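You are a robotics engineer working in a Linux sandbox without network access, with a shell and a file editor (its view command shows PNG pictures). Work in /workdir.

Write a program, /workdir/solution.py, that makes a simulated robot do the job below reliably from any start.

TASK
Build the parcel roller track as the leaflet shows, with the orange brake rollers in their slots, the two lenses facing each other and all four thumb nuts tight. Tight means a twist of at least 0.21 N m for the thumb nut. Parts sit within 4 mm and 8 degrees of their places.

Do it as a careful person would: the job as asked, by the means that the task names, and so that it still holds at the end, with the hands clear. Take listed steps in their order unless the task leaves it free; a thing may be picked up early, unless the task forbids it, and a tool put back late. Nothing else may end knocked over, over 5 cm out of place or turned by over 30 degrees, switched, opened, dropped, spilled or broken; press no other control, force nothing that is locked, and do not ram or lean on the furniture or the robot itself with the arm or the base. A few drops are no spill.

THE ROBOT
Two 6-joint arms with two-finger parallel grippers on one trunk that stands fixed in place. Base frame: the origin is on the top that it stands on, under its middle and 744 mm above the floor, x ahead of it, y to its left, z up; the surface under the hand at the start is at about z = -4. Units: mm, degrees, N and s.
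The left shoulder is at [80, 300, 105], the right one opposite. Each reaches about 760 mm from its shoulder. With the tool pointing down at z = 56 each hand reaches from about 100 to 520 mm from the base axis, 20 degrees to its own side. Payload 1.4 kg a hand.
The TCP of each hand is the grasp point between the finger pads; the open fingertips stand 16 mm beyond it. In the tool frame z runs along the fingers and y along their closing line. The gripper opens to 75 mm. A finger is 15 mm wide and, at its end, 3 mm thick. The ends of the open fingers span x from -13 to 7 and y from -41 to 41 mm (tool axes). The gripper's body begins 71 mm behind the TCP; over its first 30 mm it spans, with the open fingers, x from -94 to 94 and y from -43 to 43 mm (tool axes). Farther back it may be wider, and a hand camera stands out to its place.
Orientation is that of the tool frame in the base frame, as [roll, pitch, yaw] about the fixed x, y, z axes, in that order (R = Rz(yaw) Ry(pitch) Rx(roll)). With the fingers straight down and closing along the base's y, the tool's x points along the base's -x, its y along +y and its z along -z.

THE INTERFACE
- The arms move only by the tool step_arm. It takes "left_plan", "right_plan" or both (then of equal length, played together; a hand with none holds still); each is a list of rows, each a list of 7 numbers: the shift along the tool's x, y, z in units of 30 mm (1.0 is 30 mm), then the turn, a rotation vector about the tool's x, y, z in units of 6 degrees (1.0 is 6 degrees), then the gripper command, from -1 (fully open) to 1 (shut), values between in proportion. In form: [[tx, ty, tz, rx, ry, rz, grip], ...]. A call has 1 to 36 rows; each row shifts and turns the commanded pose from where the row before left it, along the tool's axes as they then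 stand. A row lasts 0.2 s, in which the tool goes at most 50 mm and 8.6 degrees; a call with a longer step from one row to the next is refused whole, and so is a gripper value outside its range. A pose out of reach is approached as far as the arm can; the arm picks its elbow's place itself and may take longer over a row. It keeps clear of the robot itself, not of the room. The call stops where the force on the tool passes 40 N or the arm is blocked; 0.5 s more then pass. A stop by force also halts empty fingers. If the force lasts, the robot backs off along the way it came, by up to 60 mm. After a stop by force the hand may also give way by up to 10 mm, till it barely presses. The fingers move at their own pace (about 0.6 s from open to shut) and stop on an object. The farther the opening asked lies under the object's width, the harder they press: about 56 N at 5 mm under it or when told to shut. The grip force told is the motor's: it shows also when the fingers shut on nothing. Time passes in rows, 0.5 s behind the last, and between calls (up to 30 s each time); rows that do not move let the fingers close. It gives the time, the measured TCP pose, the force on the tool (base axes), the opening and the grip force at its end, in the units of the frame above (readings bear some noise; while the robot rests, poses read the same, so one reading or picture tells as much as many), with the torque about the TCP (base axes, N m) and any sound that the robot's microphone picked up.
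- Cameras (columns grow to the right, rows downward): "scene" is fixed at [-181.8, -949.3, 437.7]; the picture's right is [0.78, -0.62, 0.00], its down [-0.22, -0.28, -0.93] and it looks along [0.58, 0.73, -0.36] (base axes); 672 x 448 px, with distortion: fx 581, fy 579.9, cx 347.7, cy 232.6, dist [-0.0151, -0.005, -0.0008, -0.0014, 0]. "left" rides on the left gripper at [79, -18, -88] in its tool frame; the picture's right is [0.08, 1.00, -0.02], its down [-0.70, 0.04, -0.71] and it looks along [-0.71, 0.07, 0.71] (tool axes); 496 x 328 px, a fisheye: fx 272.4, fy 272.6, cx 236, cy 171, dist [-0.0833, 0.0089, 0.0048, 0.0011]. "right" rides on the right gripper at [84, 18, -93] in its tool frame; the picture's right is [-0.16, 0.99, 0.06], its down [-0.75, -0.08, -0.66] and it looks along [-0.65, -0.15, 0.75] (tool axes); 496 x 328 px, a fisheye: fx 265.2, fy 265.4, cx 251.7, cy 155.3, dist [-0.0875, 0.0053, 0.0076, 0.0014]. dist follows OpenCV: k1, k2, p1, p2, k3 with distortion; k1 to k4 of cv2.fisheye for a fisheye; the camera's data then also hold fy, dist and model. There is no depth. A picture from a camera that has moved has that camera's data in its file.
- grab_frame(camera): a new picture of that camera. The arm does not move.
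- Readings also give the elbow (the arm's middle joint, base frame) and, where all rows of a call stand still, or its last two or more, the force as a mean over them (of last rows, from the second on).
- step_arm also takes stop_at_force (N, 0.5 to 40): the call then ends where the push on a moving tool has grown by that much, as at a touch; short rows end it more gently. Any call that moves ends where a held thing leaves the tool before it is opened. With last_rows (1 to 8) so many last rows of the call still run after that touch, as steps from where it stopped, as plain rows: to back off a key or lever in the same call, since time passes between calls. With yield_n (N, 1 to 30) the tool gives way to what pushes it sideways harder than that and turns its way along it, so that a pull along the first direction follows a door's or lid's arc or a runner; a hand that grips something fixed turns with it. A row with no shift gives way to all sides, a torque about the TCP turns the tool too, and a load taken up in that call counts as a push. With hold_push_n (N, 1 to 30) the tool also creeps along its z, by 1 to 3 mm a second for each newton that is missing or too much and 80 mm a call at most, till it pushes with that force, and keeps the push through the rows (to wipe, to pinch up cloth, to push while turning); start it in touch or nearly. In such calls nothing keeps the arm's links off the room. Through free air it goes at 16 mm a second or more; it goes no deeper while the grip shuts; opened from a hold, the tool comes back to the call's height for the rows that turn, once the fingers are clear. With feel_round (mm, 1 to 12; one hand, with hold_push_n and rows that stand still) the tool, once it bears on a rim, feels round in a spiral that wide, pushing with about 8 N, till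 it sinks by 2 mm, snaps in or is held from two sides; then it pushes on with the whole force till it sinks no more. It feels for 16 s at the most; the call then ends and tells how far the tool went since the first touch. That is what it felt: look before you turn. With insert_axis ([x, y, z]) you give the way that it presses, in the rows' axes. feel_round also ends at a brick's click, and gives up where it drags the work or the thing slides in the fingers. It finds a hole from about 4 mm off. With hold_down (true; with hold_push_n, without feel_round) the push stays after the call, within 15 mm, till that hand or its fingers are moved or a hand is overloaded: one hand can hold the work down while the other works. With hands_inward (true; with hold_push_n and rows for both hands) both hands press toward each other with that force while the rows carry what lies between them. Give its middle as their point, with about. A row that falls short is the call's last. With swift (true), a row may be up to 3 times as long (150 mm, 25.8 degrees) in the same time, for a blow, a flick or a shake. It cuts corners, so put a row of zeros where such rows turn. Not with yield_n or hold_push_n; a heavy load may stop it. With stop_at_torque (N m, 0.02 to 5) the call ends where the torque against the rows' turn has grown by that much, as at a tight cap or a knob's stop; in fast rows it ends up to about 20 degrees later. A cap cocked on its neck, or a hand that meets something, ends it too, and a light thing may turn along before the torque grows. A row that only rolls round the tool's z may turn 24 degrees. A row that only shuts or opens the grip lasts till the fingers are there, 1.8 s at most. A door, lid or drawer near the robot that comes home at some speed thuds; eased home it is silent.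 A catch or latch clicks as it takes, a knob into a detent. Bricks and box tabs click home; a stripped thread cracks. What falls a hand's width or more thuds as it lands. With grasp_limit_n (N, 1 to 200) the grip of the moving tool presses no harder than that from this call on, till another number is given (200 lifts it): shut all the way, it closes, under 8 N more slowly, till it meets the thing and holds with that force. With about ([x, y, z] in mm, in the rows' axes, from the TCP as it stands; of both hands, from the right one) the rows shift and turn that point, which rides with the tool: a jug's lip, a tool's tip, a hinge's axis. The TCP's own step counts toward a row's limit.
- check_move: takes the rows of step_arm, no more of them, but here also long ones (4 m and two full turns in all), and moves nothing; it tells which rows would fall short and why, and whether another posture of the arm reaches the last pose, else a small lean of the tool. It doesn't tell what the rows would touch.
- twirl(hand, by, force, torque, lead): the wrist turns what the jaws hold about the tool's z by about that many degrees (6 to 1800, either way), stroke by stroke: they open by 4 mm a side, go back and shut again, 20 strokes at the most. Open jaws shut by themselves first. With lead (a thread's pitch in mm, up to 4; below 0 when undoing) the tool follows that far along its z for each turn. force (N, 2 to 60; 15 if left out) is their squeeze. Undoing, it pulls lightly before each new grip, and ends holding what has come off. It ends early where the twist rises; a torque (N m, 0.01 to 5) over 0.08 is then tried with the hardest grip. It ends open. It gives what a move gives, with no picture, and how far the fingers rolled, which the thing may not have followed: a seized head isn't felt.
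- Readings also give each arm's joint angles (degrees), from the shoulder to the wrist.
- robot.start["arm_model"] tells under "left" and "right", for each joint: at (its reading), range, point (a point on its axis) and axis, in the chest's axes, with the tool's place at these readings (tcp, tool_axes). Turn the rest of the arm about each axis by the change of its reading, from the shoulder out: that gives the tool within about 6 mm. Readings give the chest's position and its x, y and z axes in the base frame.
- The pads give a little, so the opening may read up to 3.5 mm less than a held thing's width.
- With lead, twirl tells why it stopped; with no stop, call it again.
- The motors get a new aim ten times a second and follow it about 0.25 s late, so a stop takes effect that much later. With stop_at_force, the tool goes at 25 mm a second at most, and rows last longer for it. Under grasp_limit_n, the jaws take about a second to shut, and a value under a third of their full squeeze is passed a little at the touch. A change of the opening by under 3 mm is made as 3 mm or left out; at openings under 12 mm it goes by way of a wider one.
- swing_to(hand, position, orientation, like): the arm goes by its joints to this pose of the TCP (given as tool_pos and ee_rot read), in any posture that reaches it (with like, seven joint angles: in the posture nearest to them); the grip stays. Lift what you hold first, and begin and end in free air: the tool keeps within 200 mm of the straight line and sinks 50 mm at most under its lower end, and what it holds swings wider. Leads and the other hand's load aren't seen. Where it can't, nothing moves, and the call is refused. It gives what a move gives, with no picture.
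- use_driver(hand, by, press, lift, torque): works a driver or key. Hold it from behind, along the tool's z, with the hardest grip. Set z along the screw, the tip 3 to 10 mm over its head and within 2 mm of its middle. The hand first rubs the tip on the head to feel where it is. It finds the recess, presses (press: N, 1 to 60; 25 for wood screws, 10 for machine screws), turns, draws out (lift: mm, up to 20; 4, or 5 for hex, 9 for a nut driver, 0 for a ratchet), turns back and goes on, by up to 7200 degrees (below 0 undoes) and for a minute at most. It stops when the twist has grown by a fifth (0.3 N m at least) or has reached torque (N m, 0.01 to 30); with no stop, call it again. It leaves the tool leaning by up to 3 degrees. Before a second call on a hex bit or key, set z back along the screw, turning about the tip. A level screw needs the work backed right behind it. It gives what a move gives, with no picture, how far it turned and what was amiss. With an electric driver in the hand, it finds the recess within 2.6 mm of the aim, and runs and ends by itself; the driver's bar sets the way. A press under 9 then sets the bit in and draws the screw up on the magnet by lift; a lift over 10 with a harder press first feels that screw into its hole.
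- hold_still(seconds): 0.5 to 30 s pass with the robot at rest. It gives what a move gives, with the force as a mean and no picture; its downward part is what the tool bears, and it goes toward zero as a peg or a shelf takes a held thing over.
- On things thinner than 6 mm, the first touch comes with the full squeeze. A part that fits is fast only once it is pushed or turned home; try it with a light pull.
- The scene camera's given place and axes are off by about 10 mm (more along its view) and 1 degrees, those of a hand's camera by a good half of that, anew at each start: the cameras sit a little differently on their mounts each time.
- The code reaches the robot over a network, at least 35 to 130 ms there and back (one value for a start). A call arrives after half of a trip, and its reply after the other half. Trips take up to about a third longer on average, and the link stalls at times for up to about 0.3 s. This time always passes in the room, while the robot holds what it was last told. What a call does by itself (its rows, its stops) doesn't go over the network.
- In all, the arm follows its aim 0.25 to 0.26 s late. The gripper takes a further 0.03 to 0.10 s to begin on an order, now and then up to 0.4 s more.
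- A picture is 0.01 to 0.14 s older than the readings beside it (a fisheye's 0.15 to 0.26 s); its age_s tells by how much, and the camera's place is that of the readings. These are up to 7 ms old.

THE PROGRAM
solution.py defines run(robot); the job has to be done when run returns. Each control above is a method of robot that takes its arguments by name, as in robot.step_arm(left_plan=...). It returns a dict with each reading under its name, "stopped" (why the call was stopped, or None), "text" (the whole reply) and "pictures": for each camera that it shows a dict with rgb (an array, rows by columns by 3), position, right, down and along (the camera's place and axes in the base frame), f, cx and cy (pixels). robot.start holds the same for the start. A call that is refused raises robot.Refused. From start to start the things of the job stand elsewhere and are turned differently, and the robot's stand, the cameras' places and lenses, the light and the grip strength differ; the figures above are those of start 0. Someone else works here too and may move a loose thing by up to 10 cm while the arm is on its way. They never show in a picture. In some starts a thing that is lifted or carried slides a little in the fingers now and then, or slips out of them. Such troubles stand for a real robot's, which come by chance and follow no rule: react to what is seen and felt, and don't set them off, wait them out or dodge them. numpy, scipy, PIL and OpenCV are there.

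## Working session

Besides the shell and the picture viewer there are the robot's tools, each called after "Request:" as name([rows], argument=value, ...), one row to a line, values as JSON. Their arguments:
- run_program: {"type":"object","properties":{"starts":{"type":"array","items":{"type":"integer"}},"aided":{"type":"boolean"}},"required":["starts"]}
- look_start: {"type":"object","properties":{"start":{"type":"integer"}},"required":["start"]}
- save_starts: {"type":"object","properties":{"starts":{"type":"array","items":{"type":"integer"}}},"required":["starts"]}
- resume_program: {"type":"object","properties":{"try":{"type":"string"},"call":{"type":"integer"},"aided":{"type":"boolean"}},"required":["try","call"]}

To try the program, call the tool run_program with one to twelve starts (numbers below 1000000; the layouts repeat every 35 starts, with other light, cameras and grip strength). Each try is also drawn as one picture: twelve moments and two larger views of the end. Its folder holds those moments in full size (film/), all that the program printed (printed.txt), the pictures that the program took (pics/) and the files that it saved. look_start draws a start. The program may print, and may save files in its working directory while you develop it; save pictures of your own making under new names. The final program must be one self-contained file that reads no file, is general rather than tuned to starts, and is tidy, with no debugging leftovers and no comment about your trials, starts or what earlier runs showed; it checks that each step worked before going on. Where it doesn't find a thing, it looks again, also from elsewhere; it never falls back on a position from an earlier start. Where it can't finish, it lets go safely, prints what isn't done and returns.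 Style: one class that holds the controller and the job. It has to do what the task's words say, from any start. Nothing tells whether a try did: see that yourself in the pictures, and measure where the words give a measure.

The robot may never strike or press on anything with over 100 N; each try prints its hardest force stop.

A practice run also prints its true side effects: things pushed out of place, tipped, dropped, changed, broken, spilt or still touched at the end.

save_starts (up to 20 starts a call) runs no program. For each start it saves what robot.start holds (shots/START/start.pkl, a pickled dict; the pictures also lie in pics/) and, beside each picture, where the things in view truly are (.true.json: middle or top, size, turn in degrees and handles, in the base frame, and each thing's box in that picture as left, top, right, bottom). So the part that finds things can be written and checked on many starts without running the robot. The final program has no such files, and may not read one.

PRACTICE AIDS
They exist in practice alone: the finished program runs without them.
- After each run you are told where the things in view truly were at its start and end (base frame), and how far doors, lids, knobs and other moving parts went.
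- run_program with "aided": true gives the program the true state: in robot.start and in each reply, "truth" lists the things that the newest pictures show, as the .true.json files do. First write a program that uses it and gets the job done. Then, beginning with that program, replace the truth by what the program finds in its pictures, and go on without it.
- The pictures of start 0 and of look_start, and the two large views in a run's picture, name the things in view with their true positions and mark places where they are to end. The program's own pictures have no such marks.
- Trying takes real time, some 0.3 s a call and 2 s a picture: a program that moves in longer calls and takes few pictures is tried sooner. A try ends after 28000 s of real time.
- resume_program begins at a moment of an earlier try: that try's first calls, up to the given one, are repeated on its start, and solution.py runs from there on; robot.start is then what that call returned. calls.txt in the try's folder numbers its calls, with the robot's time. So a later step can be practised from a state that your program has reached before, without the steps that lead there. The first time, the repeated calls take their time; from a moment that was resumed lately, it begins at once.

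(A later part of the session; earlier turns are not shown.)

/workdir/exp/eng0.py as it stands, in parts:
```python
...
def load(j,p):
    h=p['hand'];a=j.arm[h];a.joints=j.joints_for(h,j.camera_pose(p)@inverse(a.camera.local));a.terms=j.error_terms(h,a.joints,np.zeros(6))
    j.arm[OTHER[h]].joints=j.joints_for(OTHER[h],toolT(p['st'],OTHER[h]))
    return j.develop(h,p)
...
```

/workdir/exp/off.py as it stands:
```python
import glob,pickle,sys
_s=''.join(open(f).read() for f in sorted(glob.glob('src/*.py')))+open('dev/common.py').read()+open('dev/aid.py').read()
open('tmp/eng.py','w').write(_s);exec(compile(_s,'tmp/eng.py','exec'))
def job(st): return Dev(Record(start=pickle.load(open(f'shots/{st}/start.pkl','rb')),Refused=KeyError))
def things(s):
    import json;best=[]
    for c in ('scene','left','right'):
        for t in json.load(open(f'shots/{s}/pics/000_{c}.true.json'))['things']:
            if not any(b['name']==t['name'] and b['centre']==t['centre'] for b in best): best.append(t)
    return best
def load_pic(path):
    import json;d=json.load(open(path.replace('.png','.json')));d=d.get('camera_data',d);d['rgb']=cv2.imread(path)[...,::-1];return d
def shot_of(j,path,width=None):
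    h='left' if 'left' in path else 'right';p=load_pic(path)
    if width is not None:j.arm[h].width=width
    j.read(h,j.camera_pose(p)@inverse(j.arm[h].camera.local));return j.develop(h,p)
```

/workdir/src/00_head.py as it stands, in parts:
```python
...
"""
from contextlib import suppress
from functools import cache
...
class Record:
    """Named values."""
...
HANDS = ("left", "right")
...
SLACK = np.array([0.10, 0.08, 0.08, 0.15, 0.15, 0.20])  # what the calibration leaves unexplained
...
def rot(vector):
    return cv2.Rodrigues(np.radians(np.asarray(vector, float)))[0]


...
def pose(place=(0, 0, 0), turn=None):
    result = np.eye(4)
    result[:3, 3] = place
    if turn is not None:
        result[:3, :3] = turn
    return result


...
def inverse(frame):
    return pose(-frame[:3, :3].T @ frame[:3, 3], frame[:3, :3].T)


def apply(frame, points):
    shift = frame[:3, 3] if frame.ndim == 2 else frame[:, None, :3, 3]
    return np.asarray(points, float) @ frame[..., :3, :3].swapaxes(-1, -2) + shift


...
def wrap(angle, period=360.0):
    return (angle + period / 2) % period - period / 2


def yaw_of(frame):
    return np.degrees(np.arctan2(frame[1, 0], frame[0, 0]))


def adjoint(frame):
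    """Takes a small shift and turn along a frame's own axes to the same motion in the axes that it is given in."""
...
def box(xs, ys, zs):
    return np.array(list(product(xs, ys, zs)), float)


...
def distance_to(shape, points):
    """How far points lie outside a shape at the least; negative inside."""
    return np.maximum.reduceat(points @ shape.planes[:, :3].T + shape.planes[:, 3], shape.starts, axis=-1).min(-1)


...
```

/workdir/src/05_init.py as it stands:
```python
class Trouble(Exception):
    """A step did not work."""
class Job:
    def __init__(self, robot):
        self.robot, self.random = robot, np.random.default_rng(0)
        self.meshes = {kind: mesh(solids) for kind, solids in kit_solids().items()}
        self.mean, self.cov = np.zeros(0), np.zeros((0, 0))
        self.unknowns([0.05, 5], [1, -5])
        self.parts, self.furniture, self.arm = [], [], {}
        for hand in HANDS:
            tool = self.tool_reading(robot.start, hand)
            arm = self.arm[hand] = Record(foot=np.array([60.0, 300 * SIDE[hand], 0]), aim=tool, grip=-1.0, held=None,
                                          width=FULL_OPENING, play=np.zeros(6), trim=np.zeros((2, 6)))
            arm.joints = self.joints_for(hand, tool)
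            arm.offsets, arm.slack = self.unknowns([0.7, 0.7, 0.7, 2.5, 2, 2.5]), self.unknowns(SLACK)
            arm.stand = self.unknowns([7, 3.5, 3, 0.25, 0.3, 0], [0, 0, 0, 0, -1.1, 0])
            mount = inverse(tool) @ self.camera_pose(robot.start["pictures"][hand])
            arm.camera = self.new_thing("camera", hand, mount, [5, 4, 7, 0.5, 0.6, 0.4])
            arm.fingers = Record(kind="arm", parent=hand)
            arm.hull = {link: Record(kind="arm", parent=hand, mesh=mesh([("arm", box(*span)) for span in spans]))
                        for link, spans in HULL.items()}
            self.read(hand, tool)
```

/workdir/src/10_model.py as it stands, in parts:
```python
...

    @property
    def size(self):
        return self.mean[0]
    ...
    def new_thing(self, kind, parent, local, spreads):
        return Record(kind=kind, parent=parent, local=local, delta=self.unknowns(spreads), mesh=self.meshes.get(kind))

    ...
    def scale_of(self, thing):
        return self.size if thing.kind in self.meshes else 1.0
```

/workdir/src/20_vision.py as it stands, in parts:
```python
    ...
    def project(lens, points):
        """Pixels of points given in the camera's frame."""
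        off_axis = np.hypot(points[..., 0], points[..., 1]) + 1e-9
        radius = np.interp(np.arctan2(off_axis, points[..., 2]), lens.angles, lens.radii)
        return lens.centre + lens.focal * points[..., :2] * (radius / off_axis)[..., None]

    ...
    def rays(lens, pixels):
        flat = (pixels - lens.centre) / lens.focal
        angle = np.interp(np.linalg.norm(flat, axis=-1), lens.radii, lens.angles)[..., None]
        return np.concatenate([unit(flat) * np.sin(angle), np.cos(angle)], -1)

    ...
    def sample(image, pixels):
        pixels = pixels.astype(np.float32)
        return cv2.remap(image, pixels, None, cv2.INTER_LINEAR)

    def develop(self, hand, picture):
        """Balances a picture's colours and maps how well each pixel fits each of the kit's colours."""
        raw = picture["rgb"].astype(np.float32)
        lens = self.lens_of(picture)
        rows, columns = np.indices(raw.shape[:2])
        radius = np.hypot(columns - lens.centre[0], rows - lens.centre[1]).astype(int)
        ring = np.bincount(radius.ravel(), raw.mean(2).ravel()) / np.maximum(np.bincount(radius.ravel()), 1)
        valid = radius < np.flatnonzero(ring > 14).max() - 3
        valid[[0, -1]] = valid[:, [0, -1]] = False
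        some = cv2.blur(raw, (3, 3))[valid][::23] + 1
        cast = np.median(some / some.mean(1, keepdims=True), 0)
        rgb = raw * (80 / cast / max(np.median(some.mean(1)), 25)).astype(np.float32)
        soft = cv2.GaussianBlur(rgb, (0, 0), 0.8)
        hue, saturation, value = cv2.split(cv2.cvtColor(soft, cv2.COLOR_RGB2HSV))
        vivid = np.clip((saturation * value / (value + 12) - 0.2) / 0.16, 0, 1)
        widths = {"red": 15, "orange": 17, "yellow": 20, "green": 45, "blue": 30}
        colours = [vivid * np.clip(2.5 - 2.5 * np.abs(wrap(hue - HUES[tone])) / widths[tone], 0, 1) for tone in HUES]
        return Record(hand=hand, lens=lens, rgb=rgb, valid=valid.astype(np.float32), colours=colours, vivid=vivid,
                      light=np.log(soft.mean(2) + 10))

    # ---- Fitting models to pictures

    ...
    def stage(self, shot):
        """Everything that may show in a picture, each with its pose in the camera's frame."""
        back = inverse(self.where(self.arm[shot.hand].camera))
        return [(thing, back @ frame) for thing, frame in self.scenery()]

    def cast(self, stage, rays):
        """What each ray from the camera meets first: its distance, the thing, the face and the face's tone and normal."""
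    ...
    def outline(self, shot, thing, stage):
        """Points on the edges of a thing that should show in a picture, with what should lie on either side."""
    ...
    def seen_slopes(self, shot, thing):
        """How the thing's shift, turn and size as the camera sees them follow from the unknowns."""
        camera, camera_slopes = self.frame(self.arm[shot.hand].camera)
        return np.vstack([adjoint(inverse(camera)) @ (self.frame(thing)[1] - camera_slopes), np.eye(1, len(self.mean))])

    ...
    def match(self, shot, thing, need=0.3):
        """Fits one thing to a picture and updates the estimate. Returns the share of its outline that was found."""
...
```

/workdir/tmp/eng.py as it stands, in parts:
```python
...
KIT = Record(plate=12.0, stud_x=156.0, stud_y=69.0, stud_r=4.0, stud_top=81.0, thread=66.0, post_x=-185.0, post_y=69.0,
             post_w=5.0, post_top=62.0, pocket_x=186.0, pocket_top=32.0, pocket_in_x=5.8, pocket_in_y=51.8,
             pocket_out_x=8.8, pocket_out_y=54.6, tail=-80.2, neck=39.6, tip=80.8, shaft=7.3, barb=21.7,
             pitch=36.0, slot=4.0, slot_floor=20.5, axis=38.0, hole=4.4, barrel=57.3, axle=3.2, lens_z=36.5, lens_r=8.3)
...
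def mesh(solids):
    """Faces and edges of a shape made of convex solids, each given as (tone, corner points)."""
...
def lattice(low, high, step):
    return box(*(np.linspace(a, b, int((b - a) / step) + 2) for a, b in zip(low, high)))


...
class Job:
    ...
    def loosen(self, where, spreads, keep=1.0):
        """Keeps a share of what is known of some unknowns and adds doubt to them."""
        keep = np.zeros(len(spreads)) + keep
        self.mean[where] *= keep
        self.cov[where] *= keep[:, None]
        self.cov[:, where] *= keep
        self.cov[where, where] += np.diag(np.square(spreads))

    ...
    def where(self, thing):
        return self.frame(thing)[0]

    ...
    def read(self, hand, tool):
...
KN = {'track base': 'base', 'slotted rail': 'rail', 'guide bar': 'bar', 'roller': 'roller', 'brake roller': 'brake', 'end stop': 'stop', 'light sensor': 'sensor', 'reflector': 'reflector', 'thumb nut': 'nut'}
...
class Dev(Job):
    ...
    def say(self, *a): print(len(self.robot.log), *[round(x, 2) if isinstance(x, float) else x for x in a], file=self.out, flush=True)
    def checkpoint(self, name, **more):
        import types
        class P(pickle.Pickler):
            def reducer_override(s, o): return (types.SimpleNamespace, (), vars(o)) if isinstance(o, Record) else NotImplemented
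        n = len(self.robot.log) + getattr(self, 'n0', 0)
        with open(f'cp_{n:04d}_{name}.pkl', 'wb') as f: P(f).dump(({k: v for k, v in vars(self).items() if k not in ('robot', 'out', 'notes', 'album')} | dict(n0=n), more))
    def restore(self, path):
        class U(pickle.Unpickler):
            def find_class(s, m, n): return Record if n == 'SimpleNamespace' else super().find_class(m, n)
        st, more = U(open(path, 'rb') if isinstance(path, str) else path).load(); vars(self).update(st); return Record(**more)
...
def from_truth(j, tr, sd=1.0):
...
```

View /workdir/tmp/m.png

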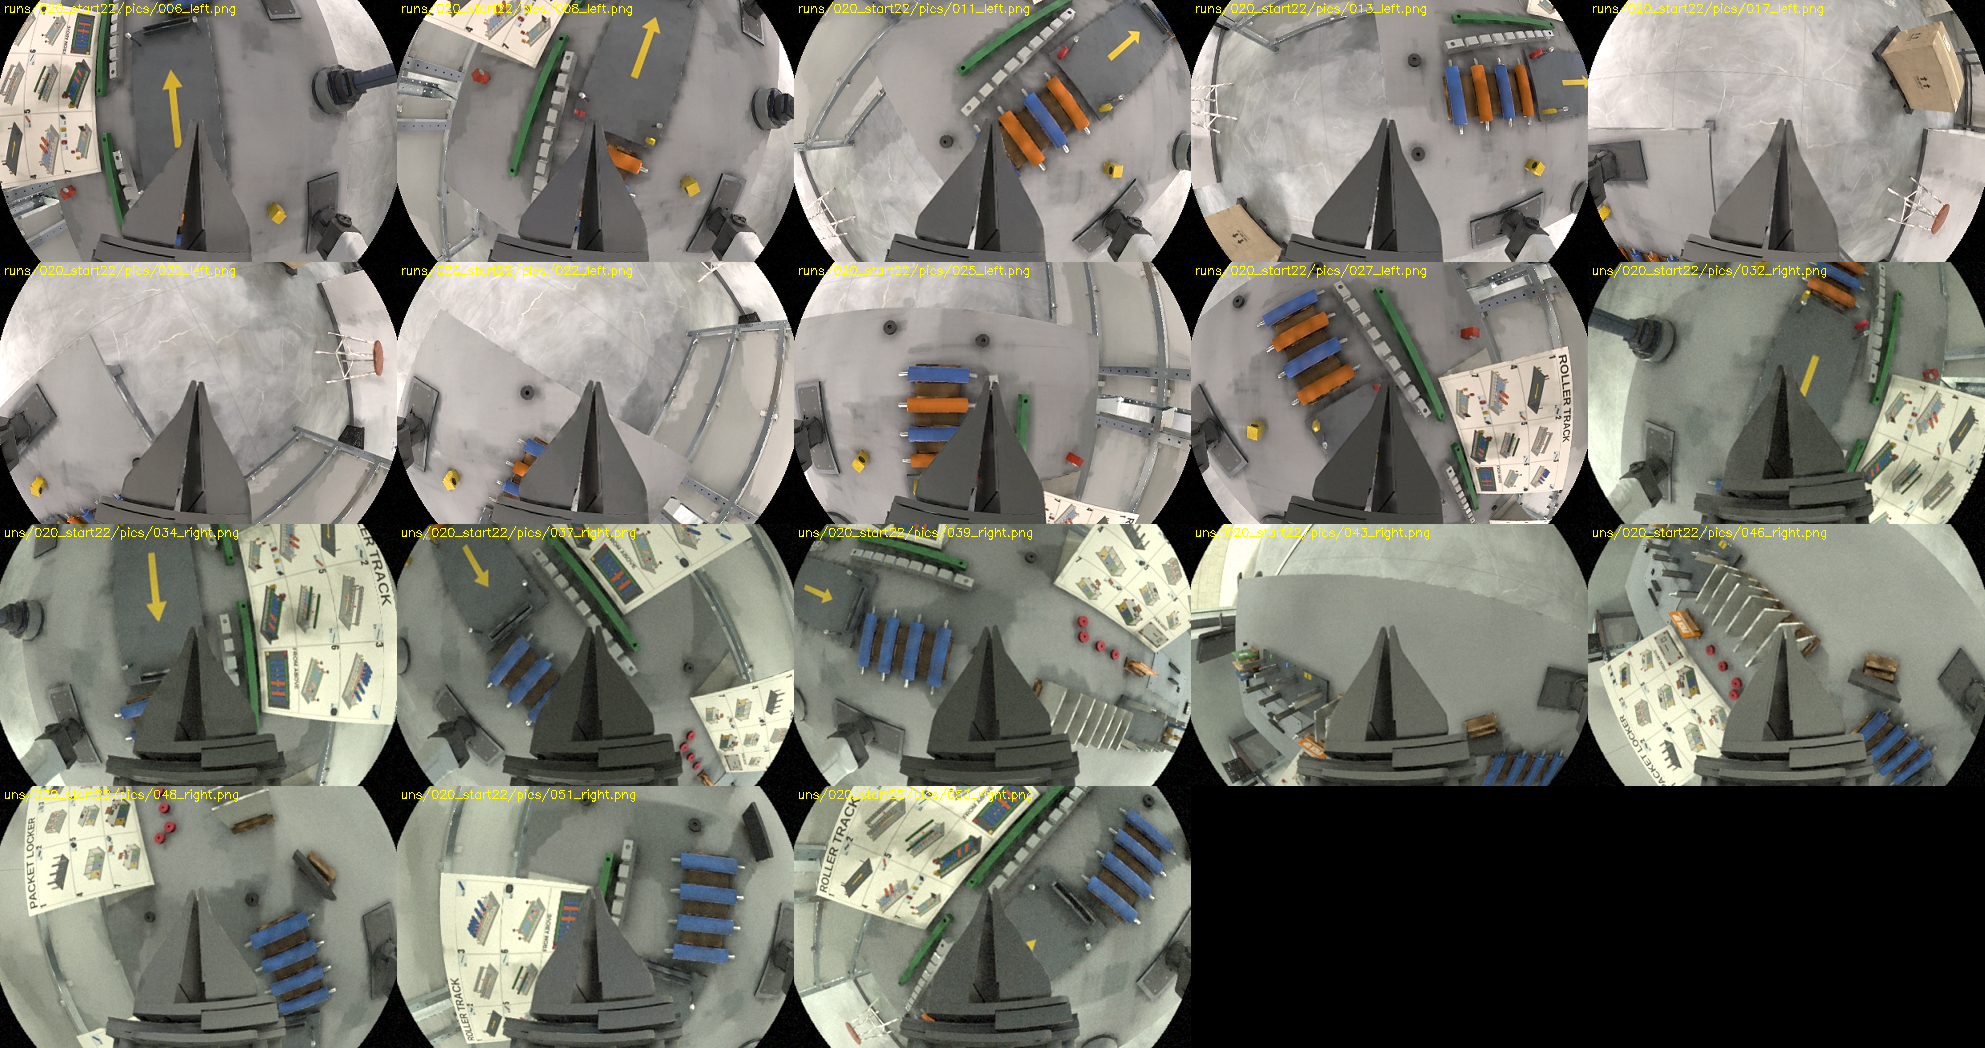

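```bash
cd /workdir; cat > src/40_survey.py <<'E'

    # ---- Finding things

    @contextmanager
    def recalled(self, shot):
        """Thinks the arms back to where they stood for a picture."""
        now = self.stance()
        self.take_stance(shot.stance)
        yield
        self.take_stance(now)

    def stance(self):
        return [(arm.joints, arm.sag, arm.play, arm.fingers.mesh) for arm in self.arm.values()]

    def take_stance(self, stance):
        for arm, state in zip(self.arm.values(), stance):
            arm.joints, arm.sag, arm.play, arm.fingers.mesh = state
            self.loosen(arm.slack, SLACK, keep=0.0)

    def prepare(self, shot):
        """Notes where a picture was taken from and which of its pixels the arms leave free."""
        with self.recalled(shot):
            shot.camera = self.where(self.arm[shot.hand].camera)
            arms = [(thing, frame) for thing, frame in self.stage(shot) if thing.parent in HANDS]
        pixels = np.moveaxis(np.indices(shot.valid.shape)[::-1, 2::4, 2::4], 0, -1)
        hidden = self.cast(arms, self.rays(shot.lens, pixels).reshape(-1, 3)).thing.reshape(pixels.shape[:2]) >= 0
        hidden = cv2.dilate(hidden.astype(np.float32), np.ones((3, 3)))
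        shot.free = shot.valid * (1 - cv2.resize(hidden, shot.valid.shape[::-1]))

    def gather(self, shots, points, layers):
        """The mean of what the pictures' layers show at a grid of points over the bench; near views count most."""
        total, weights = 0.0, 1e-3
        for shot in shots:
            seen = apply(inverse(shot.camera) @ pose([0, 0, self.bench]), points).astype(np.float32)
            pixels = self.project(shot.lens, seen)
            weight = (self.sample(shot.free, pixels) * (400 ** 2 / np.square(seen).sum(-1)) ** 3)[..., None]
            total, weights = total + weight * np.atleast_3d(self.sample(layers(shot), pixels)), weights + weight
        return total / weights
E
python3 - <<'E'
s=open('src/00_head.py').read()
s=s.replace("import suppress","import contextmanager, suppress")
open('src/00_head.py','w').write(s)
s=open('src/20_vision.py').read()
s=s.replace("light=np.log(soft.mean(2) + 10))","light=np.log(soft.mean(2) + 10), chroma=saturation * value, stance=self.stance())")
open('src/20_vision.py','w').write(s)
E
cat >> exp/off.py <<'E'
SV=[2,3,5,9,10,16,20,22,23,30,31,33]
def album(st,run='020'):
    al,start=pickle.load(open(glob.glob(f'runs/{run}_start{st}/album.pkl')[0],'rb'));j=Dev(Record(start=start,Refused=KeyError));shots=[]
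    for h,p,T,W in al:
        for o in HANDS: j.arm[o].width=W[o];j.read(o,T[o])
        shots.append(j.develop(h,p))
    return j,shots
E
cat > exp/t8.py <<'E'
from off import *
ims=[]
for st in (9,22,30):
    j,shots=album(st);from_truth(j,j.robot.start['truth'])
    for s in shots:
        with j.recalled(s):
            for p in j.parts[:9]: j.match(s,p)
    t=time.time()
    for s in shots:j.prepare(s)
    G=np.dstack([*np.meshgrid(np.arange(850,-150,-2.5),np.arange(850,-950,-2.5),indexing='ij'),np.zeros((400,720))])
    ims.append(np.hstack([j.gather(shots,G+(0,0,z),lambda s:s.rgb) for z in (10,34)]));print(time.time()-t)
    j.parts=[];pickle.dump((j.mean,j.cov),open(f'tmp/cal{st}.pkl','wb'))
cv2.imwrite('tmp/m.png',cv2.resize(np.vstack(ims)[...,::-1]*1.6,None,fx=1.3,fy=1.3))
E
python3 exp/t8.py
```

```text
1.574570655822754
1.4813621044158936
1.4840035438537598[ WARN:0@9.709] global loadsave.cpp:1063 imwrite_ Unsupported depth image for selected encoder is fallbacked to CV_8U.
```

View /workdir/tmp/m.png

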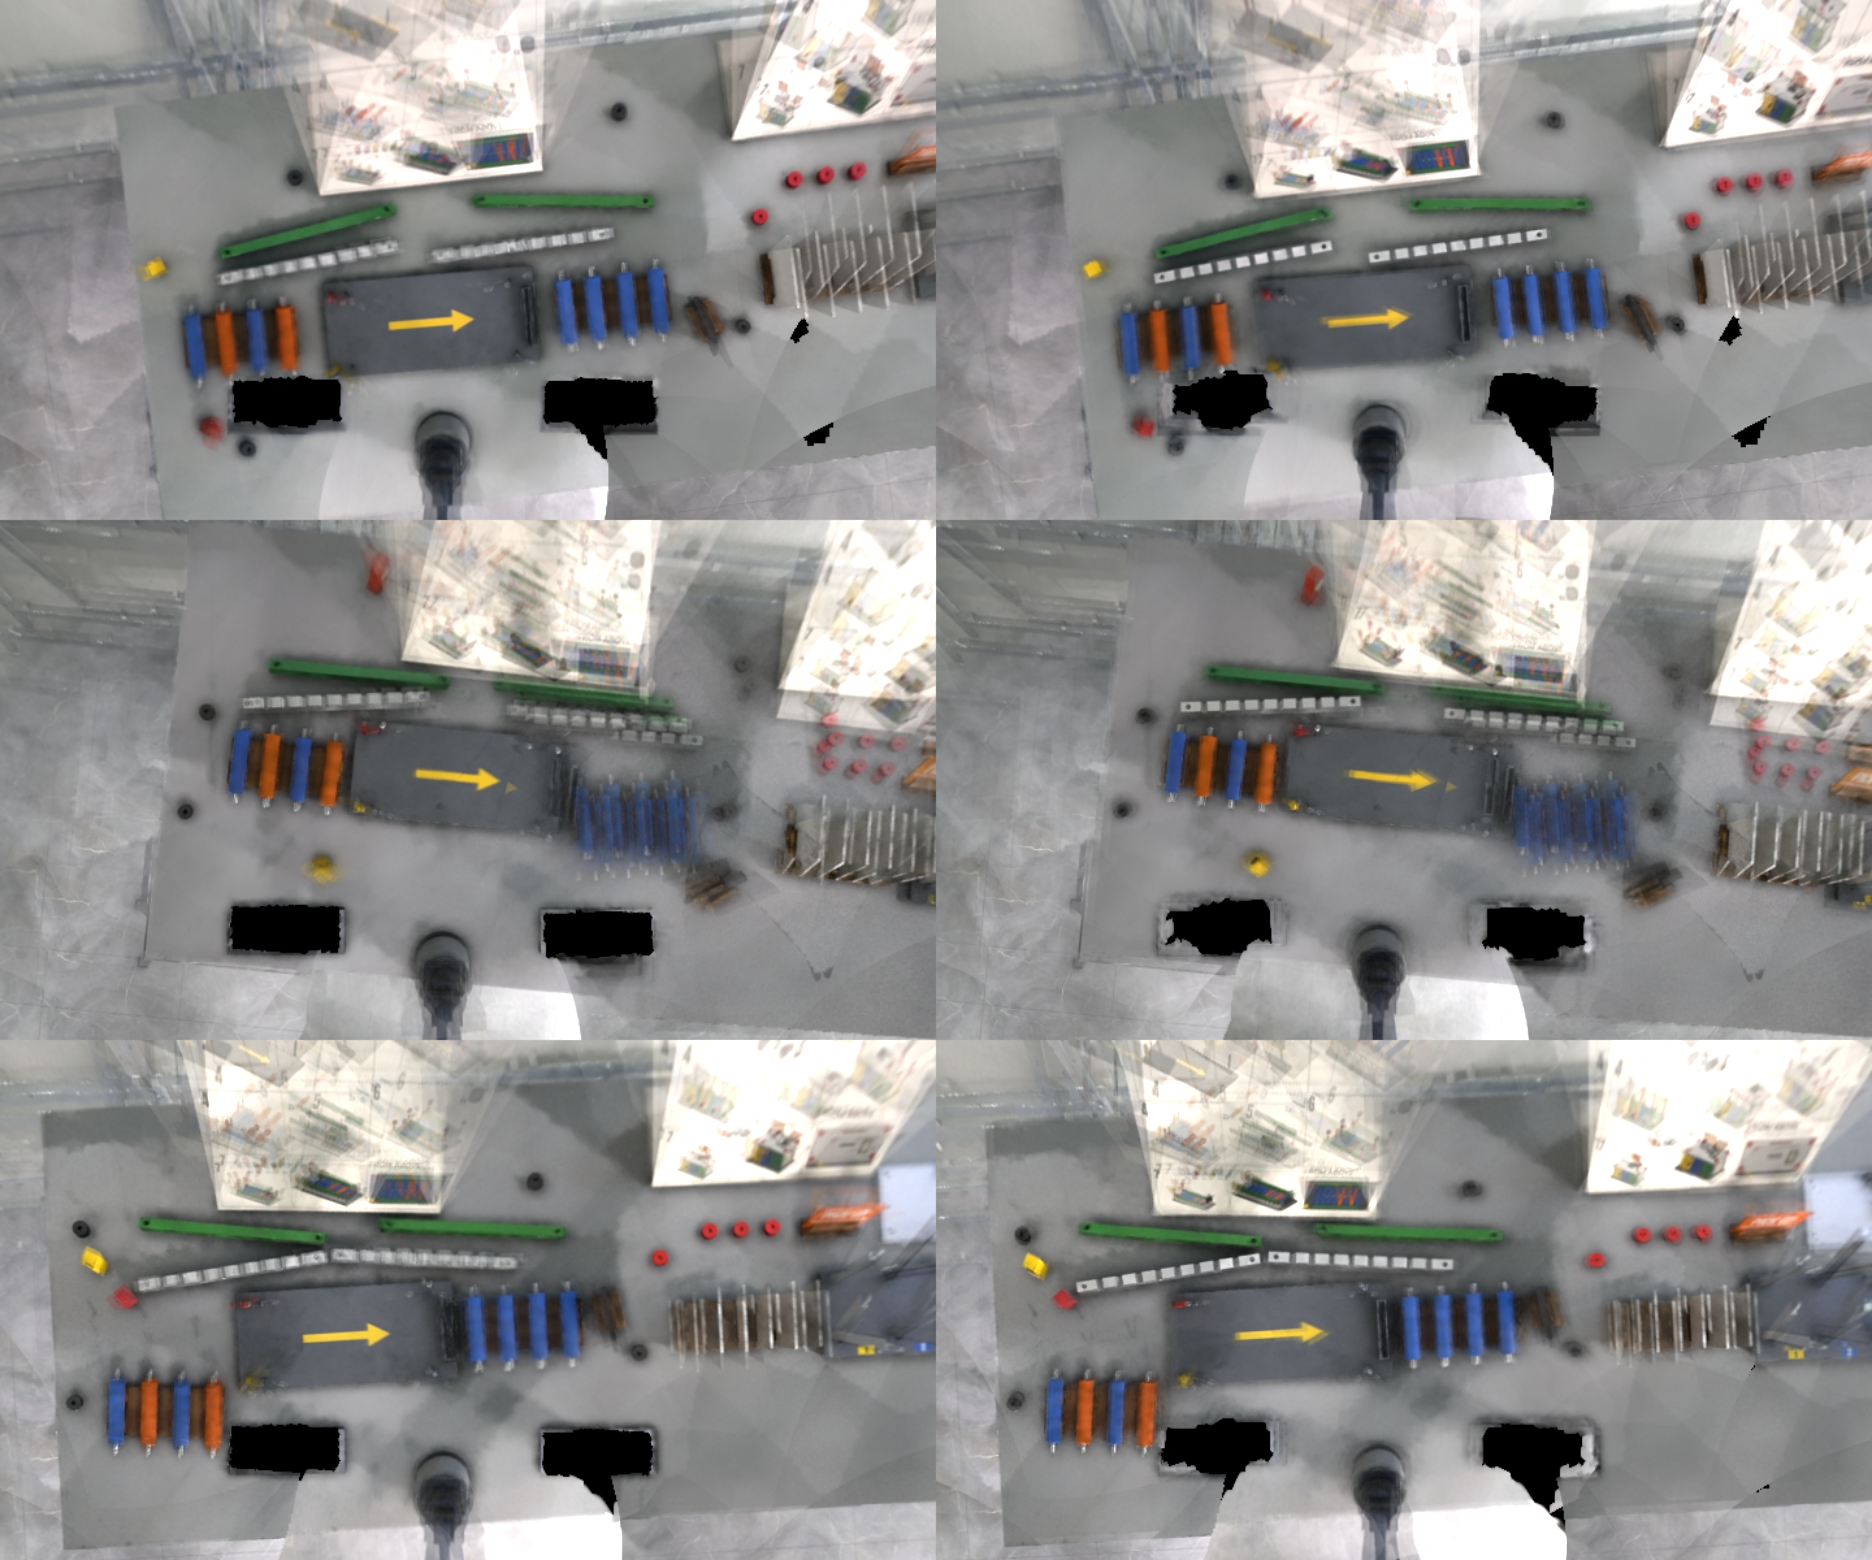

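```bash
cd /workdir; python3 - <<'E'
s=open('src/40_survey.py').read()
s=s[:s.index("    def gather(")]+'''    def gather(self, shots, layer, *grids):
        """A layer of the pictures at a grid of points over the bench: the least of several grids, near views counting most."""
        total, weights = 0.0, 0.02
        for shot in shots:
            seen = [apply(inverse(shot.camera) @ pose([0, 0, self.bench]), grid) for grid in grids]
            pixels = [self.project(shot.lens, points) for points in seen]
            free, value = (np.min([self.sample(image, at) for at in pixels], 0) for image in (shot.free, shot.layers[layer]))
            weight = free * (400 ** 2 / np.maximum(np.square(seen[0]).sum(-1), 250 ** 2)) ** 3
            total, weights = total + weight * value, weights + weight
        return (total / weights).astype(np.float32)

    @staticmethod
    def grid(area, level=0.0):
        xs, ys = (np.arange(low, high + CELL / 2, CELL) for low, high in area)
        return np.dstack(np.broadcast_arrays(xs[:, None], ys, level))

    def candidates(self, shots, kind, area, count):
        """The places where a part's cross section best fits the bench as seen from above, each as (fit, pose)."""
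        sign, shape = SIGNS[kind], self.meshes[kind]
        seen = self.gather(shots, sign.layer, *(self.grid(area, level * self.size) for level in sign.levels))
        reach = CELL * int((sign.reach * self.size + 16) / CELL)
        window = self.grid([(-reach, reach)] * 2) / self.size + (0, 0, sign.levels[-1] - sign.lift)
        yaws, fits = np.arange(0, sign.period, 360 / sign.reach), []
        for yaw in yaws:
            gaps = distance_to(shape, window @ rot([0, 0, yaw]))
            inside = cv2.GaussianBlur((gaps < 0).astype(np.float32), (0, 0), 0.8)
            near = cv2.dilate(inside, cv2.getStructuringElement(cv2.MORPH_ELLIPSE, (9, 9)))
            near /= near.sum()
            inside -= (inside * near).sum()
            spread = cv2.filter2D(seen ** 2, -1, near) - cv2.filter2D(seen, -1, near) ** 2
            fits.append(cv2.filter2D(seen, -1, inside * near) / np.sqrt((spread + sign.faint ** 2) * (inside ** 2 * near).sum()))
        best, which, places, found = np.max(fits, 0), np.argmax(fits, 0), self.grid(area, sign.lift * self.size), []
        for thing in self.parts + self.furniture:
            if thing.parent is None:
                best[self.covers(thing.mesh, self.where(thing), self.scale_of(thing), places, 8)] = 0
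        for _ in range(count):
            cell = np.unravel_index(best.argmax(), best.shape)
            found.append((best[cell], pose(places[cell], rot([0, 0, yaws[which[cell]]]))))
            best[self.covers(shape, found[-1][1], self.size * np.array([1.8, 1]), places, 16)] = 0
        return found

    @staticmethod
    def covers(shape, frame, scale, points, margin):
        """Which points lie over or under a shape's bounding box."""
        local = apply(inverse(frame), points)[..., :2]
        return ((local > shape.low[:2] * scale - margin) & (local < shape.high[:2] * scale + margin)).all(-1)

    def find_base(self, shots):
        """Finds the base plate by its arrow and calibrates both arms on it."""
        for hand in HANDS:
            own = [shot for shot in shots if shot.hand == hand]
            for shot in own:
                self.prepare(shot)
                shot.arrow = self.candidates([shot], "base", MIDDLE, 1)[0]
            own.sort(key=lambda shot: -shot.arrow[0])
            fit, frame = own[0].arrow
            self.say("arrow", hand, np.array([shot.arrow[0] for shot in own]))  # DEV
            if fit < 0.6:
                raise Trouble(f"the {hand} camera doesn't see the base plate")
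            if self.base is None:
                self.base = self.new_thing("base", None, frame, [50, 50, 0, 0, 0, 10])
                self.parts.append(self.base)
            for shot in own:
                with self.recalled(shot):
                    if shot is own[0]:
                        (base, slopes), camera_slopes = self.frame(self.base), self.frame(self.arm[hand].camera)[1]
                        self.observe((adjoint(pose(-base[:3, 3])) @ (slopes - camera_slopes))[[0, 1, 5]],
                                     [*(frame - base)[:2, 3], wrap(yaw_of(frame) - yaw_of(base))], [3, 3, 2])
                    self.match(shot, self.base)
'''
open('src/40_survey.py','w').write(s)
s=open('src/10_model.py').read()
s=s.replace('''    @property
    def size''','''    def observe(self, slopes, surplus, noise):
        """Updates the estimate by how far some measurements exceed what it foretold."""
        gain = self.cov @ slopes.T @ np.linalg.inv(slopes @ self.cov @ slopes.T + np.diag(np.square(noise)))
        self.mean, self.cov = self.mean + gain @ surplus, self.cov - gain @ slopes @ self.cov

    @property
    def size''')
open('src/10_model.py','w').write(s)
s=open('src/05_init.py').read()
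s=s.replace("self.parts, self.furniture, self.arm = [], [], {}","self.base, self.parts, self.furniture, self.arm = None, [], [], {}")
open('src/05_init.py','w').write(s)
s=open('src/20_vision.py').read()
a=s.index("        return Record(hand=hand, lens=lens");b=s.index("    # ---- Fitting")
s=s[:a]+'''        light = np.log(soft.mean(2) + 10)
        relief = np.clip(light - cv2.medianBlur((36 * light).astype(np.uint8), 71) / np.float32(36), -0.7, 0.7) * (1 - vivid)
        layers = {tone: colour * np.minimum(saturation * value / 70, 1) for tone, colour in zip(HUES, colours)}
        return Record(hand=hand, lens=lens, rgb=rgb, valid=valid.astype(np.float32), colours=colours, vivid=vivid, light=light,
                      layers=dict(layers, light=light, bright=relief, dark=-relief), stance=self.stance())

'''+s[b:]
open('src/20_vision.py','w').write(s)
s=open('src/00_head.py').read()
s=s.replace('''HUES = ''','''# How each part shows from above: how many there are, the pictures' layer and the contrast that counts as faint in it, the
# heights at which it shows, how high its origin lies, half its length, and the turn after which it looks the same.
SIGNS = {kind: Record(count=count, layer=layer, faint=faint, levels=levels, lift=lift, reach=reach, period=period)
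         for kind, count, layer, faint, levels, lift, reach, period in (
             ("base", 1, "yellow", 0.15, [12.05], 0, 82, 360),
             ("bar", 2, "green", 0.12, [14], 0, 170, 180),
             ("roller", 6, "blue", 0.15, [25], 20.3, 60, 180),
             ("brake", 2, "orange", 0.25, [25], 20.3, 60, 180),
             ("rail", 2, "bright", 0.08, [33], 0, 170, 180),
             ("sensor", 1, "yellow", 0.2, [8, 44], 0, 17, 90),
             ("reflector", 1, "red", 0.2, [8, 46], 0, 17, 90),
             ("stop", 1, "dark", 0.08, [32, 52, 72], 5.7, 50, 180),
             ("nut", 4, "dark", 0.1, [13], 0, 14, 1))}
CELL = 2.5  # of the maps of the bench
MIDDLE, BENCH = ((60, 540), (-400, 440)), ((-150, 850), (-900, 850))
HUES = ''',1)
open('src/00_head.py','w').write(s)
E
cat > exp/t8.py <<'E'
from off import *
from multiprocessing import Pool
cv2.setNumThreads(1)
def f(st):
    import io;j,shots=album(st);j.out=io.StringIO();T=things(st);t0=time.time();j.find_base(shots);b=T[0] if T[0]['name']=='track base' else [t for t in T if t['name']=='track base'][0]
    B=j.where(j.base);j.say('ST',st,B[:2,3]-b['centre'][:2],yaw_of(B)-b['yaw'],j.size-b['size'][0]/400,j.bench-b['foot_top_z'][0],b['size'][2]/b['size'][0]*400,time.time()-t0)
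    for s in shots:j.prepare(s)
    out=[]
    for k,sg in list(SIGNS.items())[1:]:
        C=j.candidates(shots,k,BENCH,sg.count+1);tr=[t for t in T if KN[t['name']]==k]
        d=max([min(np.hypot(*(c[1][:2,3]-t['centre'][:2])) for c in C[:-1]) for t in tr]+[0])
        out.append(f'{k} {C[-2][0]:.2f}/{C[-1][0]:.2f} d{d:.0f}')
        for c in C[:-1]: j.parts.append(j.new_thing(k,None,c[1],[3,3,0,0,0,2]))
    j.say(*out,time.time()-t0)
    return j.out.getvalue()
for o in Pool(2).imap(f,SV):print(o,end='')
E
OMP_NUM_THREADS=1 python3 exp/t8.py
```

```text
multiprocessing.pool.RemoteTraceback: 
"""
Traceback (most recent call last):
  File "/workdir/exp/t8.py", line 5, in f
    import io;j,shots=album(st);j.out=io.StringIO();T=things(st);t0=time.time();j.find_base(shots);b=T[0] if T[0]['name']=='track base' else [t for t in T if t['name']=='track base'][0]
                                                                                ~~~~~~~~~~~^^^^^^^
  File "tmp/eng.py", line 918, in find_base
    raise Trouble(f"the {hand} camera doesn't see the base plate")
off.Trouble: the right camera doesn't see the base plate
"""

The above exception was the direct cause of the following exception:

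Traceback (most recent call last):
  File "/workdir/exp/t8.py", line 16, in <module>
    for o in Pool(2).imap(f,SV):print(o,end='')
             ~~~~~~~~~~~~^^^^^^
off.Trouble: the right camera doesn't see the base plate
```

```bash
cd /workdir; python3 - <<'E'
s=open('src/40_survey.py').read()
s=s.replace('''        for hand in HANDS:
            own = [shot for shot in shots if shot.hand == hand]
            for shot in own:
                self.prepare(shot)
                shot.arrow = self.candidates([shot], "base", MIDDLE, 1)[0]
            own.sort(key=lambda shot: -shot.arrow[0])
''','''        for shot in shots:
            self.prepare(shot)
            shot.arrow = self.candidates([shot], "base", MIDDLE, 1)[0]
        for hand in HANDS:
            own = sorted((shot for shot in shots if shot.hand == hand), key=lambda shot: -shot.arrow[0])
''')
open('src/40_survey.py','w').write(s)
E
OMP_NUM_THREADS=1 python3 exp/t8.py
```

```text
0 arrow left [0.85 0.84 0.84 0.46 0.41 0.35 0.17 0.05 0.  ]
0 arrow right [0.89 0.89 0.87 0.71 0.62 0.49 0.43 0.01 0.  ]
0 ST 2 [-15.4    2.85] -0.0 0.0 -1.91 80.58 24.2
0 bar 0.75/0.16 d16 roller 0.83/0.49 d19 brake 0.78/0.28 d18 rail 0.80/0.55 d16 sensor 0.83/0.01 d17 reflector 0.81/0.49 d18 stop 0.61/0.59 d264 nut 0.79/0.73 d0 44.23
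0 arrow left [0.85 0.84 0.62 0.51 0.29 0.25 0.24 0.11 0.07]
0 arrow right [0.89 0.86 0.58 0.28 0.03 0.02 0.   0.   0.  ]
0 ST 3 [7.97 0.06] -0.84 0.07 0.43 81.46 26.05
0 bar 0.62/0.19 d13 roller 0.52/0.38 d21 brake 0.50/0.32 d13 rail 0.57/0.52 d13 sensor 0.56/0.20 d19 reflector 0.59/0.33 d11 stop 0.67/0.63 d16 nut 0.65/0.62 d0 45.12
0 arrow left [0.89 0.84 0.83 0.45 0.45 0.44 0.44 0.43 0.43]
0 arrow right [0.88 0.86 0.67 0.57 0.27 0.05 0.   0.   0.  ]
0 ST 5 [-10.16  -4.12] -0.93 0.01 0.89 81.23 24.27
0 bar 0.77/0.16 d9 roller 0.84/0.32 d13 brake 0.70/0.35 d13 rail 0.79/0.60 d11 sensor 0.76/0.04 d16 reflector 0.78/0.12 d15 stop 0.66/0.62 d14 nut 0.77/0.76 d0 47.3
0 arrow left [0.87 0.84 0.83 0.74 0.37 0.36 0.33 0.32 0.02]
0 arrow right [0.89 0.87 0.85 0.45 0.02 0.01 0.01 0.   0.  ]
0 ST 9 [-19.51   1.51] -0.38 -0.01 1.19 80.99 25.58
0 bar 0.78/0.17 d21 roller 0.87/0.42 d24 brake 0.77/0.38 d21 rail 0.82/0.62 d22 sensor 0.85/0.02 d18 reflector 0.75/0.62 d19 stop 0.68/0.59 d24 nut 0.77/0.70 d0 46.74
0 arrow left [0.82 0.81 0.81 0.52 0.5  0.48 0.45 0.43 0.2 ]
0 arrow right [0.84 0.83 0.83 0.55 0.1  0.07 0.   0.   0.  ]
0 ST 10 [-8.63  1.82] -0.14 0.0 1.92 80.95 24.3
0 bar 0.73/0.17 d11 roller 0.81/0.33 d11 brake 0.74/0.45 d10 rail 0.79/0.55 d10 sensor 0.80/0.07 d11 reflector 0.76/0.31 d0 stop 0.67/0.60 d710 nut 0.73/0.64 d12 44.53
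0 arrow left [0.89 0.84 0.83 0.45 0.43 0.41 0.38 0.38 0.05]
0 arrow right [0.87 0.81 0.78 0.09 0.07 0.06 0.05 0.01 0.01]
0 ST 16 [ 0.52 -0.16] 1.28 -0.0 -1.17 80.95 25.21
0 bar 0.79/0.19 d7 roller 0.75/0.39 d9 brake 0.75/0.41 d7 rail 0.78/0.61 d6 sensor 0.79/0.04 d10 reflector 0.71/0.28 d7 stop 0.68/0.64 d854 nut 0.65/0.65 d0 45.37
0 arrow left [0.91 0.89 0.88 0.79 0.48 0.45 0.35 0.33 0.17]
0 arrow right [0.88 0.82 0.48 0.46 0.13 0.11 0.1  0.05 0.05]
0 ST 20 [ 3.06 -1.  ] -0.94 -0.0 2.37 80.41 24.19
0 bar 0.76/0.16 d6 roller 0.86/0.37 d7 brake 0.71/0.54 d7 rail 0.82/0.60 d3 sensor 0.84/0.23 d6 reflector 0.83/0.67 d7 stop 0.63/0.60 d267 nut 0.74/0.65 d0 45.35
0 arrow left [0.89 0.87 0.8  0.7  0.46 0.45 0.44 0.42 0.4 ]
0 arrow right [0.91 0.88 0.84 0.45 0.05 0.05 0.04 0.01 0.  ]
0 ST 22 [-2.97  2.68] 0.2 -0.01 4.28 80.59 24.66
0 bar 0.74/0.16 d9 roller 0.87/0.39 d5 brake 0.78/0.24 d7 rail 0.77/0.62 d8 sensor 0.75/0.05 d6 reflector 0.71/0.25 d0 stop 0.56/0.55 d627 nut 0.76/0.67 d5 44.12
0 arrow left [0.82 0.82 0.47 0.43 0.41 0.32 0.25 0.   0.  ]
0 arrow right [0.86 0.86 0.83 0.71 0.02 0.02 0.01 0.   0.  ]
0 ST 23 [-5.87  0.62] 0.42 -0.01 4.39 80.93 23.84
0 bar 0.74/0.17 d6 roller 0.85/0.44 d9 brake 0.75/0.40 d8 rail 0.75/0.54 d10 sensor 0.85/0.02 d8 reflector 0.76/0.55 d9 stop 0.65/0.65 d285 nut 0.81/0.72 d0 43.87
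0 arrow left [0.89 0.89 0.86 0.79 0.66 0.45 0.44 0.37 0.01]
0 arrow right [0.69 0.63 0.33 0.06 0.05 0.03 0.01 0.   0.  ]
0 ST 30 [-7.05 -7.47] 0.05 -0.01 0.3 81.34 23.31
0 bar 0.74/0.18 d13 roller 0.82/0.41 d11 brake 0.76/0.45 d11 rail 0.82/0.60 d13 sensor 0.82/0.25 d13 reflector 0.84/0.67 d11 stop 0.61/0.59 d375 nut 0.72/0.65 d0 43.9
0 arrow left [0.89 0.88 0.79 0.6  0.31 0.28 0.21 0.02 0.  ]
0 arrow right [0.88 0.84 0.76 0.04 0.03 0.02 0.02 0.01 0.01]
0 ST 31 [3.23 0.19] -0.02 -0.01 5.79 80.43 24.08
0 bar 0.78/0.16 d4 roller 0.84/0.33 d6 brake 0.79/0.54 d4 rail 0.80/0.61 d4 sensor 0.84/0.16 d3 reflector 0.82/0.72 d6 stop 0.57/0.57 d4 nut 0.73/0.73 d0 48.3
0 arrow left [0.87 0.86 0.83 0.51 0.44 0.18 0.13 0.1  0.  ]
0 arrow right [0.84 0.83 0.74 0.62 0.43 0.01 0.01 0.   0.  ]
0 ST 33 [-4.57  1.21] 0.27 -0.0 -0.91 81.15 24.03
0 bar 0.81/0.19 d5 roller 0.88/0.50 d7 brake 0.75/0.21 d7 rail 0.83/0.56 d6 sensor 0.82/0.00 d4 reflector 0.65/0.42 d9 stop 0.67/0.62 d6 nut 0.82/0.69 d0 44.88
```

```bash
cd /workdir; python3 - <<'E'
s=open('src/40_survey.py').read()
s=s.replace('''        yaws, fits = np.arange(0, sign.period, 360 / sign.reach), []
        for yaw in yaws:
            gaps = distance_to(shape, window @ rot([0, 0, yaw]))
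            inside = cv2.GaussianBlur((gaps < 0).astype(np.float32), (0, 0), 0.8)
''','''        section = cv2.GaussianBlur((distance_to(shape, window) < 0).astype(np.float32), (0, 0), 0.7)
        yaws, fits = np.arange(0, sign.period, 360 / sign.reach), []
        for yaw in yaws:
            inside = cv2.warpAffine(section, cv2.getRotationMatrix2D([reach / CELL] * 2, yaw, 1), section.shape)
''')
a=s.index("    def find_base")
s=s[:a]+'''    def review(self, shots, thing, most=4):
        """Fits a thing to the stored pictures that show it best. Returns the mean share of its outline that was found."""
        points = apply(self.where(thing), self.scale_of(thing) * lattice(thing.mesh.low, thing.mesh.high, 60))

        def worth(shot):
            seen = apply(inverse(shot.camera), points)
            return (self.sample(shot.free, self.project(shot.lens, seen)[None]) / np.linalg.norm(seen, axis=1)).sum()

        shares = []
        for shot in sorted(shots, key=worth, reverse=True)[:most]:
            with self.recalled(shot):
                shares.append(self.match(shot, thing))
        shares = [share for share in shares if share is not None]
        return sum(shares) / (len(shares) + 0.2)

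    def find_base(self, shots):
        """Finds the base plate by its arrow, then the kit's size and both arms' calibration from its outline."""
        for shot in shots:
            self.prepare(shot)
            shot.fit, shot.arrow = self.candidates([shot], "base", MIDDLE, 1)[0]
        best = [max((shot for shot in shots if shot.hand == hand), key=lambda shot: shot.fit) for hand in HANDS]
        if min(shot.fit for shot in best) < 0.55:
            raise Trouble("the base plate isn't seen")
        self.base = self.new_thing("base", None, best[0].arrow, [50, 50, 0, 0, 0, 10])
        self.parts.append(self.base)
        for shot in shots:
            if shot in best or shot.fit > 0.8:
                with self.recalled(shot):
                    for end in ([-70, 0, KIT.plate], [70, 0, KIT.plate]):
                        self.sight(shot, self.base, end, apply(inverse(shot.camera) @ pose([0, 0, self.bench]) @ shot.arrow, end))
        start, trials = (self.mean, self.cov), []
        for size in (0.93, 0.965, 1.0, 1.035, 1.07):
            self.mean, self.cov = start
            self.observe(np.eye(1, len(self.mean)), [size - self.size], [0.012])
            share = sum(self.review([shot for shot in shots if shot.hand == hand], self.base) for hand in HANDS)
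            trials.append((share, self.mean, self.cov))
        self.say("sizes", np.array([(trial[0], trial[1][0]) for trial in trials]).ravel())  # DEV
        _, self.mean, self.cov = max(trials, key=lambda trial: trial[0])

    def sight(self, shot, thing, point, ray):
        """Notes that a point of a thing lies on a ray of the camera."""
        seen = apply(inverse(self.where(self.arm[shot.hand].camera)) @ self.where(thing), point)
        across = np.linalg.svd([ray])[2][1:]
        self.observe(across @ adjoint(pose(-seen))[:3] @ self.seen_slopes(shot, thing)[:6], -across @ seen, [4, 4])
'''
s=s.replace('''        for shot in shots:
            seen = [apply(inverse(shot.camera) @ pose([0, 0, self.bench]), grid) for grid in grids]
''','''        for shot in shots:
            seen = [cv2.transform(grid, (inverse(shot.camera) @ pose([0, 0, self.bench]))[:3]) for grid in grids]
''')
open('src/40_survey.py','w').write(s)
s=open('src/20_vision.py').read()
open('src/20_vision.py','w').write(s)
E
cat >> exp/off.py <<'E'
def calibrated(st):
    j,shots=album(st);j.restore(f'tmp/cp_0000_cal{st}.pkl')
    for s in shots:j.prepare(s)
    return j,shots
def par(f,L):
    from multiprocessing import Pool
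    cv2.setNumThreads(1)
    return list(Pool(2).imap(f,L))
E
cat > exp/t8.py <<'E'
from off import *
def f(st):
    j,shots=album(st);T=things(st);t0=time.time();j.find_base(shots);b=[t for t in T if t['name']=='track base'][0]
    B=j.where(j.base);print('ST',st,B[:2,3]-b['centre'][:2],np.array([yaw_of(B)-b['yaw'],100*(j.size-b['size'][0]/400),j.bench-b['foot_top_z'][0],time.time()-t0]),flush=True)
    os.chdir('tmp');j.checkpoint(f'cal{st}');os.chdir('..')
par(f,SV)
E
OMP_NUM_THREADS=1 python3 exp/t8.py
cat > exp/t9.py <<'E'
from off import *
def f(st):
    j,shots=calibrated(st);B=j.where(j.base);rng=np.random.default_rng(0)
    def probes(P,gap):
        x,y,yaw,W,H,tilt,z0=P.T[...,None];t=np.linspace(.04,.96,12);o=np.ones(12);out=[]
        for g in (-gap,gap):
            u=np.hstack([(t-.5)*W,(t-.5)*W,o*(W/2+g),-o*(W/2+g)]);v=np.hstack([o*(0*H-g),o*(H+g),t*H,t*H])
            b=v*np.sin(np.radians(tilt));c,s=np.cos(np.radians(yaw)),np.sin(np.radians(yaw))
            out.append(j.gather(shots,'light',np.dstack([x+c*b-s*u,y+s*b+c*u,z0+v*np.cos(np.radians(tilt))])))
        return np.clip(out[0]-out[1],-.3,.5).mean(1)
    m=np.array([*apply(B,[0,240,0])[:2],yaw_of(B)+90,420,290,35,3]);sd=np.array([30,50,4,15,30,8,2.])
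    for gap in (16,12,10,8,6,5,4,3,3,2,2,2):
        P=m+sd*rng.normal(size=(1500,7));sc=probes(P,gap);E=P[np.argsort(-sc)[:50]];m,sd=E.mean(0),E.std(0)*1.2
    print(st,round(j.size,2),apply(inverse(B),[*m[:2],0])[:2],round(m[2]-yaw_of(B)-90,1),m[3:],sc.max().round(2),flush=True)
par(f,SV)
E
OMP_NUM_THREADS=1 python3 exp/t9.py
```

```text
0 sizes [1.   0.95 0.86 0.98 0.83 1.   0.82 1.   0.79 1.04]
ST 3 [-1.89 -0.82] [-0.   -1.01 -1.26 16.84]
0 sizes [1.26 1.01 1.26 1.01 1.26 1.02 1.27 1.03 1.26 1.04]
ST 2 [-13.33   4.33] [ 0.41 -0.11 -0.68 16.68]
0 sizes [1.22 1.   1.31 1.   1.31 1.01 1.28 1.02 1.29 1.03]
ST 9 [-19.1    1.09] [-0.55 -0.78  1.8  16.82]
0 sizes [1.12 0.96 1.12 0.97 1.11 0.98 1.09 0.99 0.92 1.  ]
ST 5 [-15.28  -2.52] [-0.94 -0.84  4.74 16.9 ]
0 sizes [1.15 1.02 1.16 1.02 1.17 1.03 1.17 1.04 1.16 1.05]
ST 16 [-0.06 -1.19] [ 1.66 -0.99  0.57 16.11]
0 sizes [0.98 1.02 1.13 1.03 1.13 1.04 1.13 1.05 1.13 1.06]
ST 10 [-13.8   3.6] [ 0.27 -1.77  6.04 16.81]
0 sizes [1.03 0.96 1.03 0.97 1.03 0.97 0.91 1.   0.78 1.05]
ST 20 [ 4.5  -1.27] [-1.1   0.32  0.1  16.31]
0 sizes [1.12 0.99 1.12 1.   1.13 1.   1.13 1.01 1.14 1.02]
ST 22 [0.58 3.79] [ 0.5   0.44  3.05 16.27]
0 sizes [1.05 1.03 1.09 1.04 1.1  1.05 1.11 1.06 1.11 1.07]
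ST 23 [-4.36 -1.3 ] [-0.02 -0.48  3.32 16.63]
0 sizes [1.01 1.01 1.04 1.02 1.11 1.03 1.04 1.04 0.79 1.07]
ST 30 [-7.31 -8.52] [ 0.05 -1.62  3.25 17.09]
0 sizes [1.12 0.93 1.11 0.94 0.89 0.96 0.93 0.97 0.68 1.02]
ST 31 [2.7  2.04] [-0.05 -0.43  5.86 16.36]
0 sizes [0.89 1.01 1.15 1.02 1.15 1.03 1.15 1.04 1.15 1.05]
ST 33 [-3.18 -0.46] [-0.14 -0.8  -0.95 16.95]
2 1.03 [ 69.84 315.56] -2.1 [407.63 297.67  30.71   0.08] 0.27
3 0.95 [ -8.39 253.63] -1.4 [406.72 282.71  31.23   1.54] 0.25
5 0.96 [-28.67 235.29] 3.1 [395.45 283.35  31.18   3.64] 0.34
9 1.0 [ 20.96 267.13] 1.9 [428.1  116.43  28.9    2.75] 0.35
10 1.03 [ -8.56 260.46] -3.6 [386.38 314.36  27.5   -0.04] 0.15
16 1.04 [-48.87 226.75] 1.5 [433.43  17.4   39.81   5.11] 0.4
20 0.97 [ 37.51 261.31] -8.1 [427.48 307.03  28.37   3.8 ] 0.36
22 1.02 [ 98.37 212.06] -1.5 [455.51 323.63  31.98   2.53] 0.32
23 1.07 [ -9.59 242.52] -2.5 [443.4  329.84  29.61   0.62] 0.26
30 1.03 [-17.79 239.76] -4.1 [426.74 306.01  31.04   1.86] 0.33
31 0.93 [  6.71 267.35] 5.0 [412.48 297.21  29.94   3.65] 0.4
33 1.04 [ 53.34 254.28] 3.0 [416.82 300.53  29.16   1.52] 0.33
```

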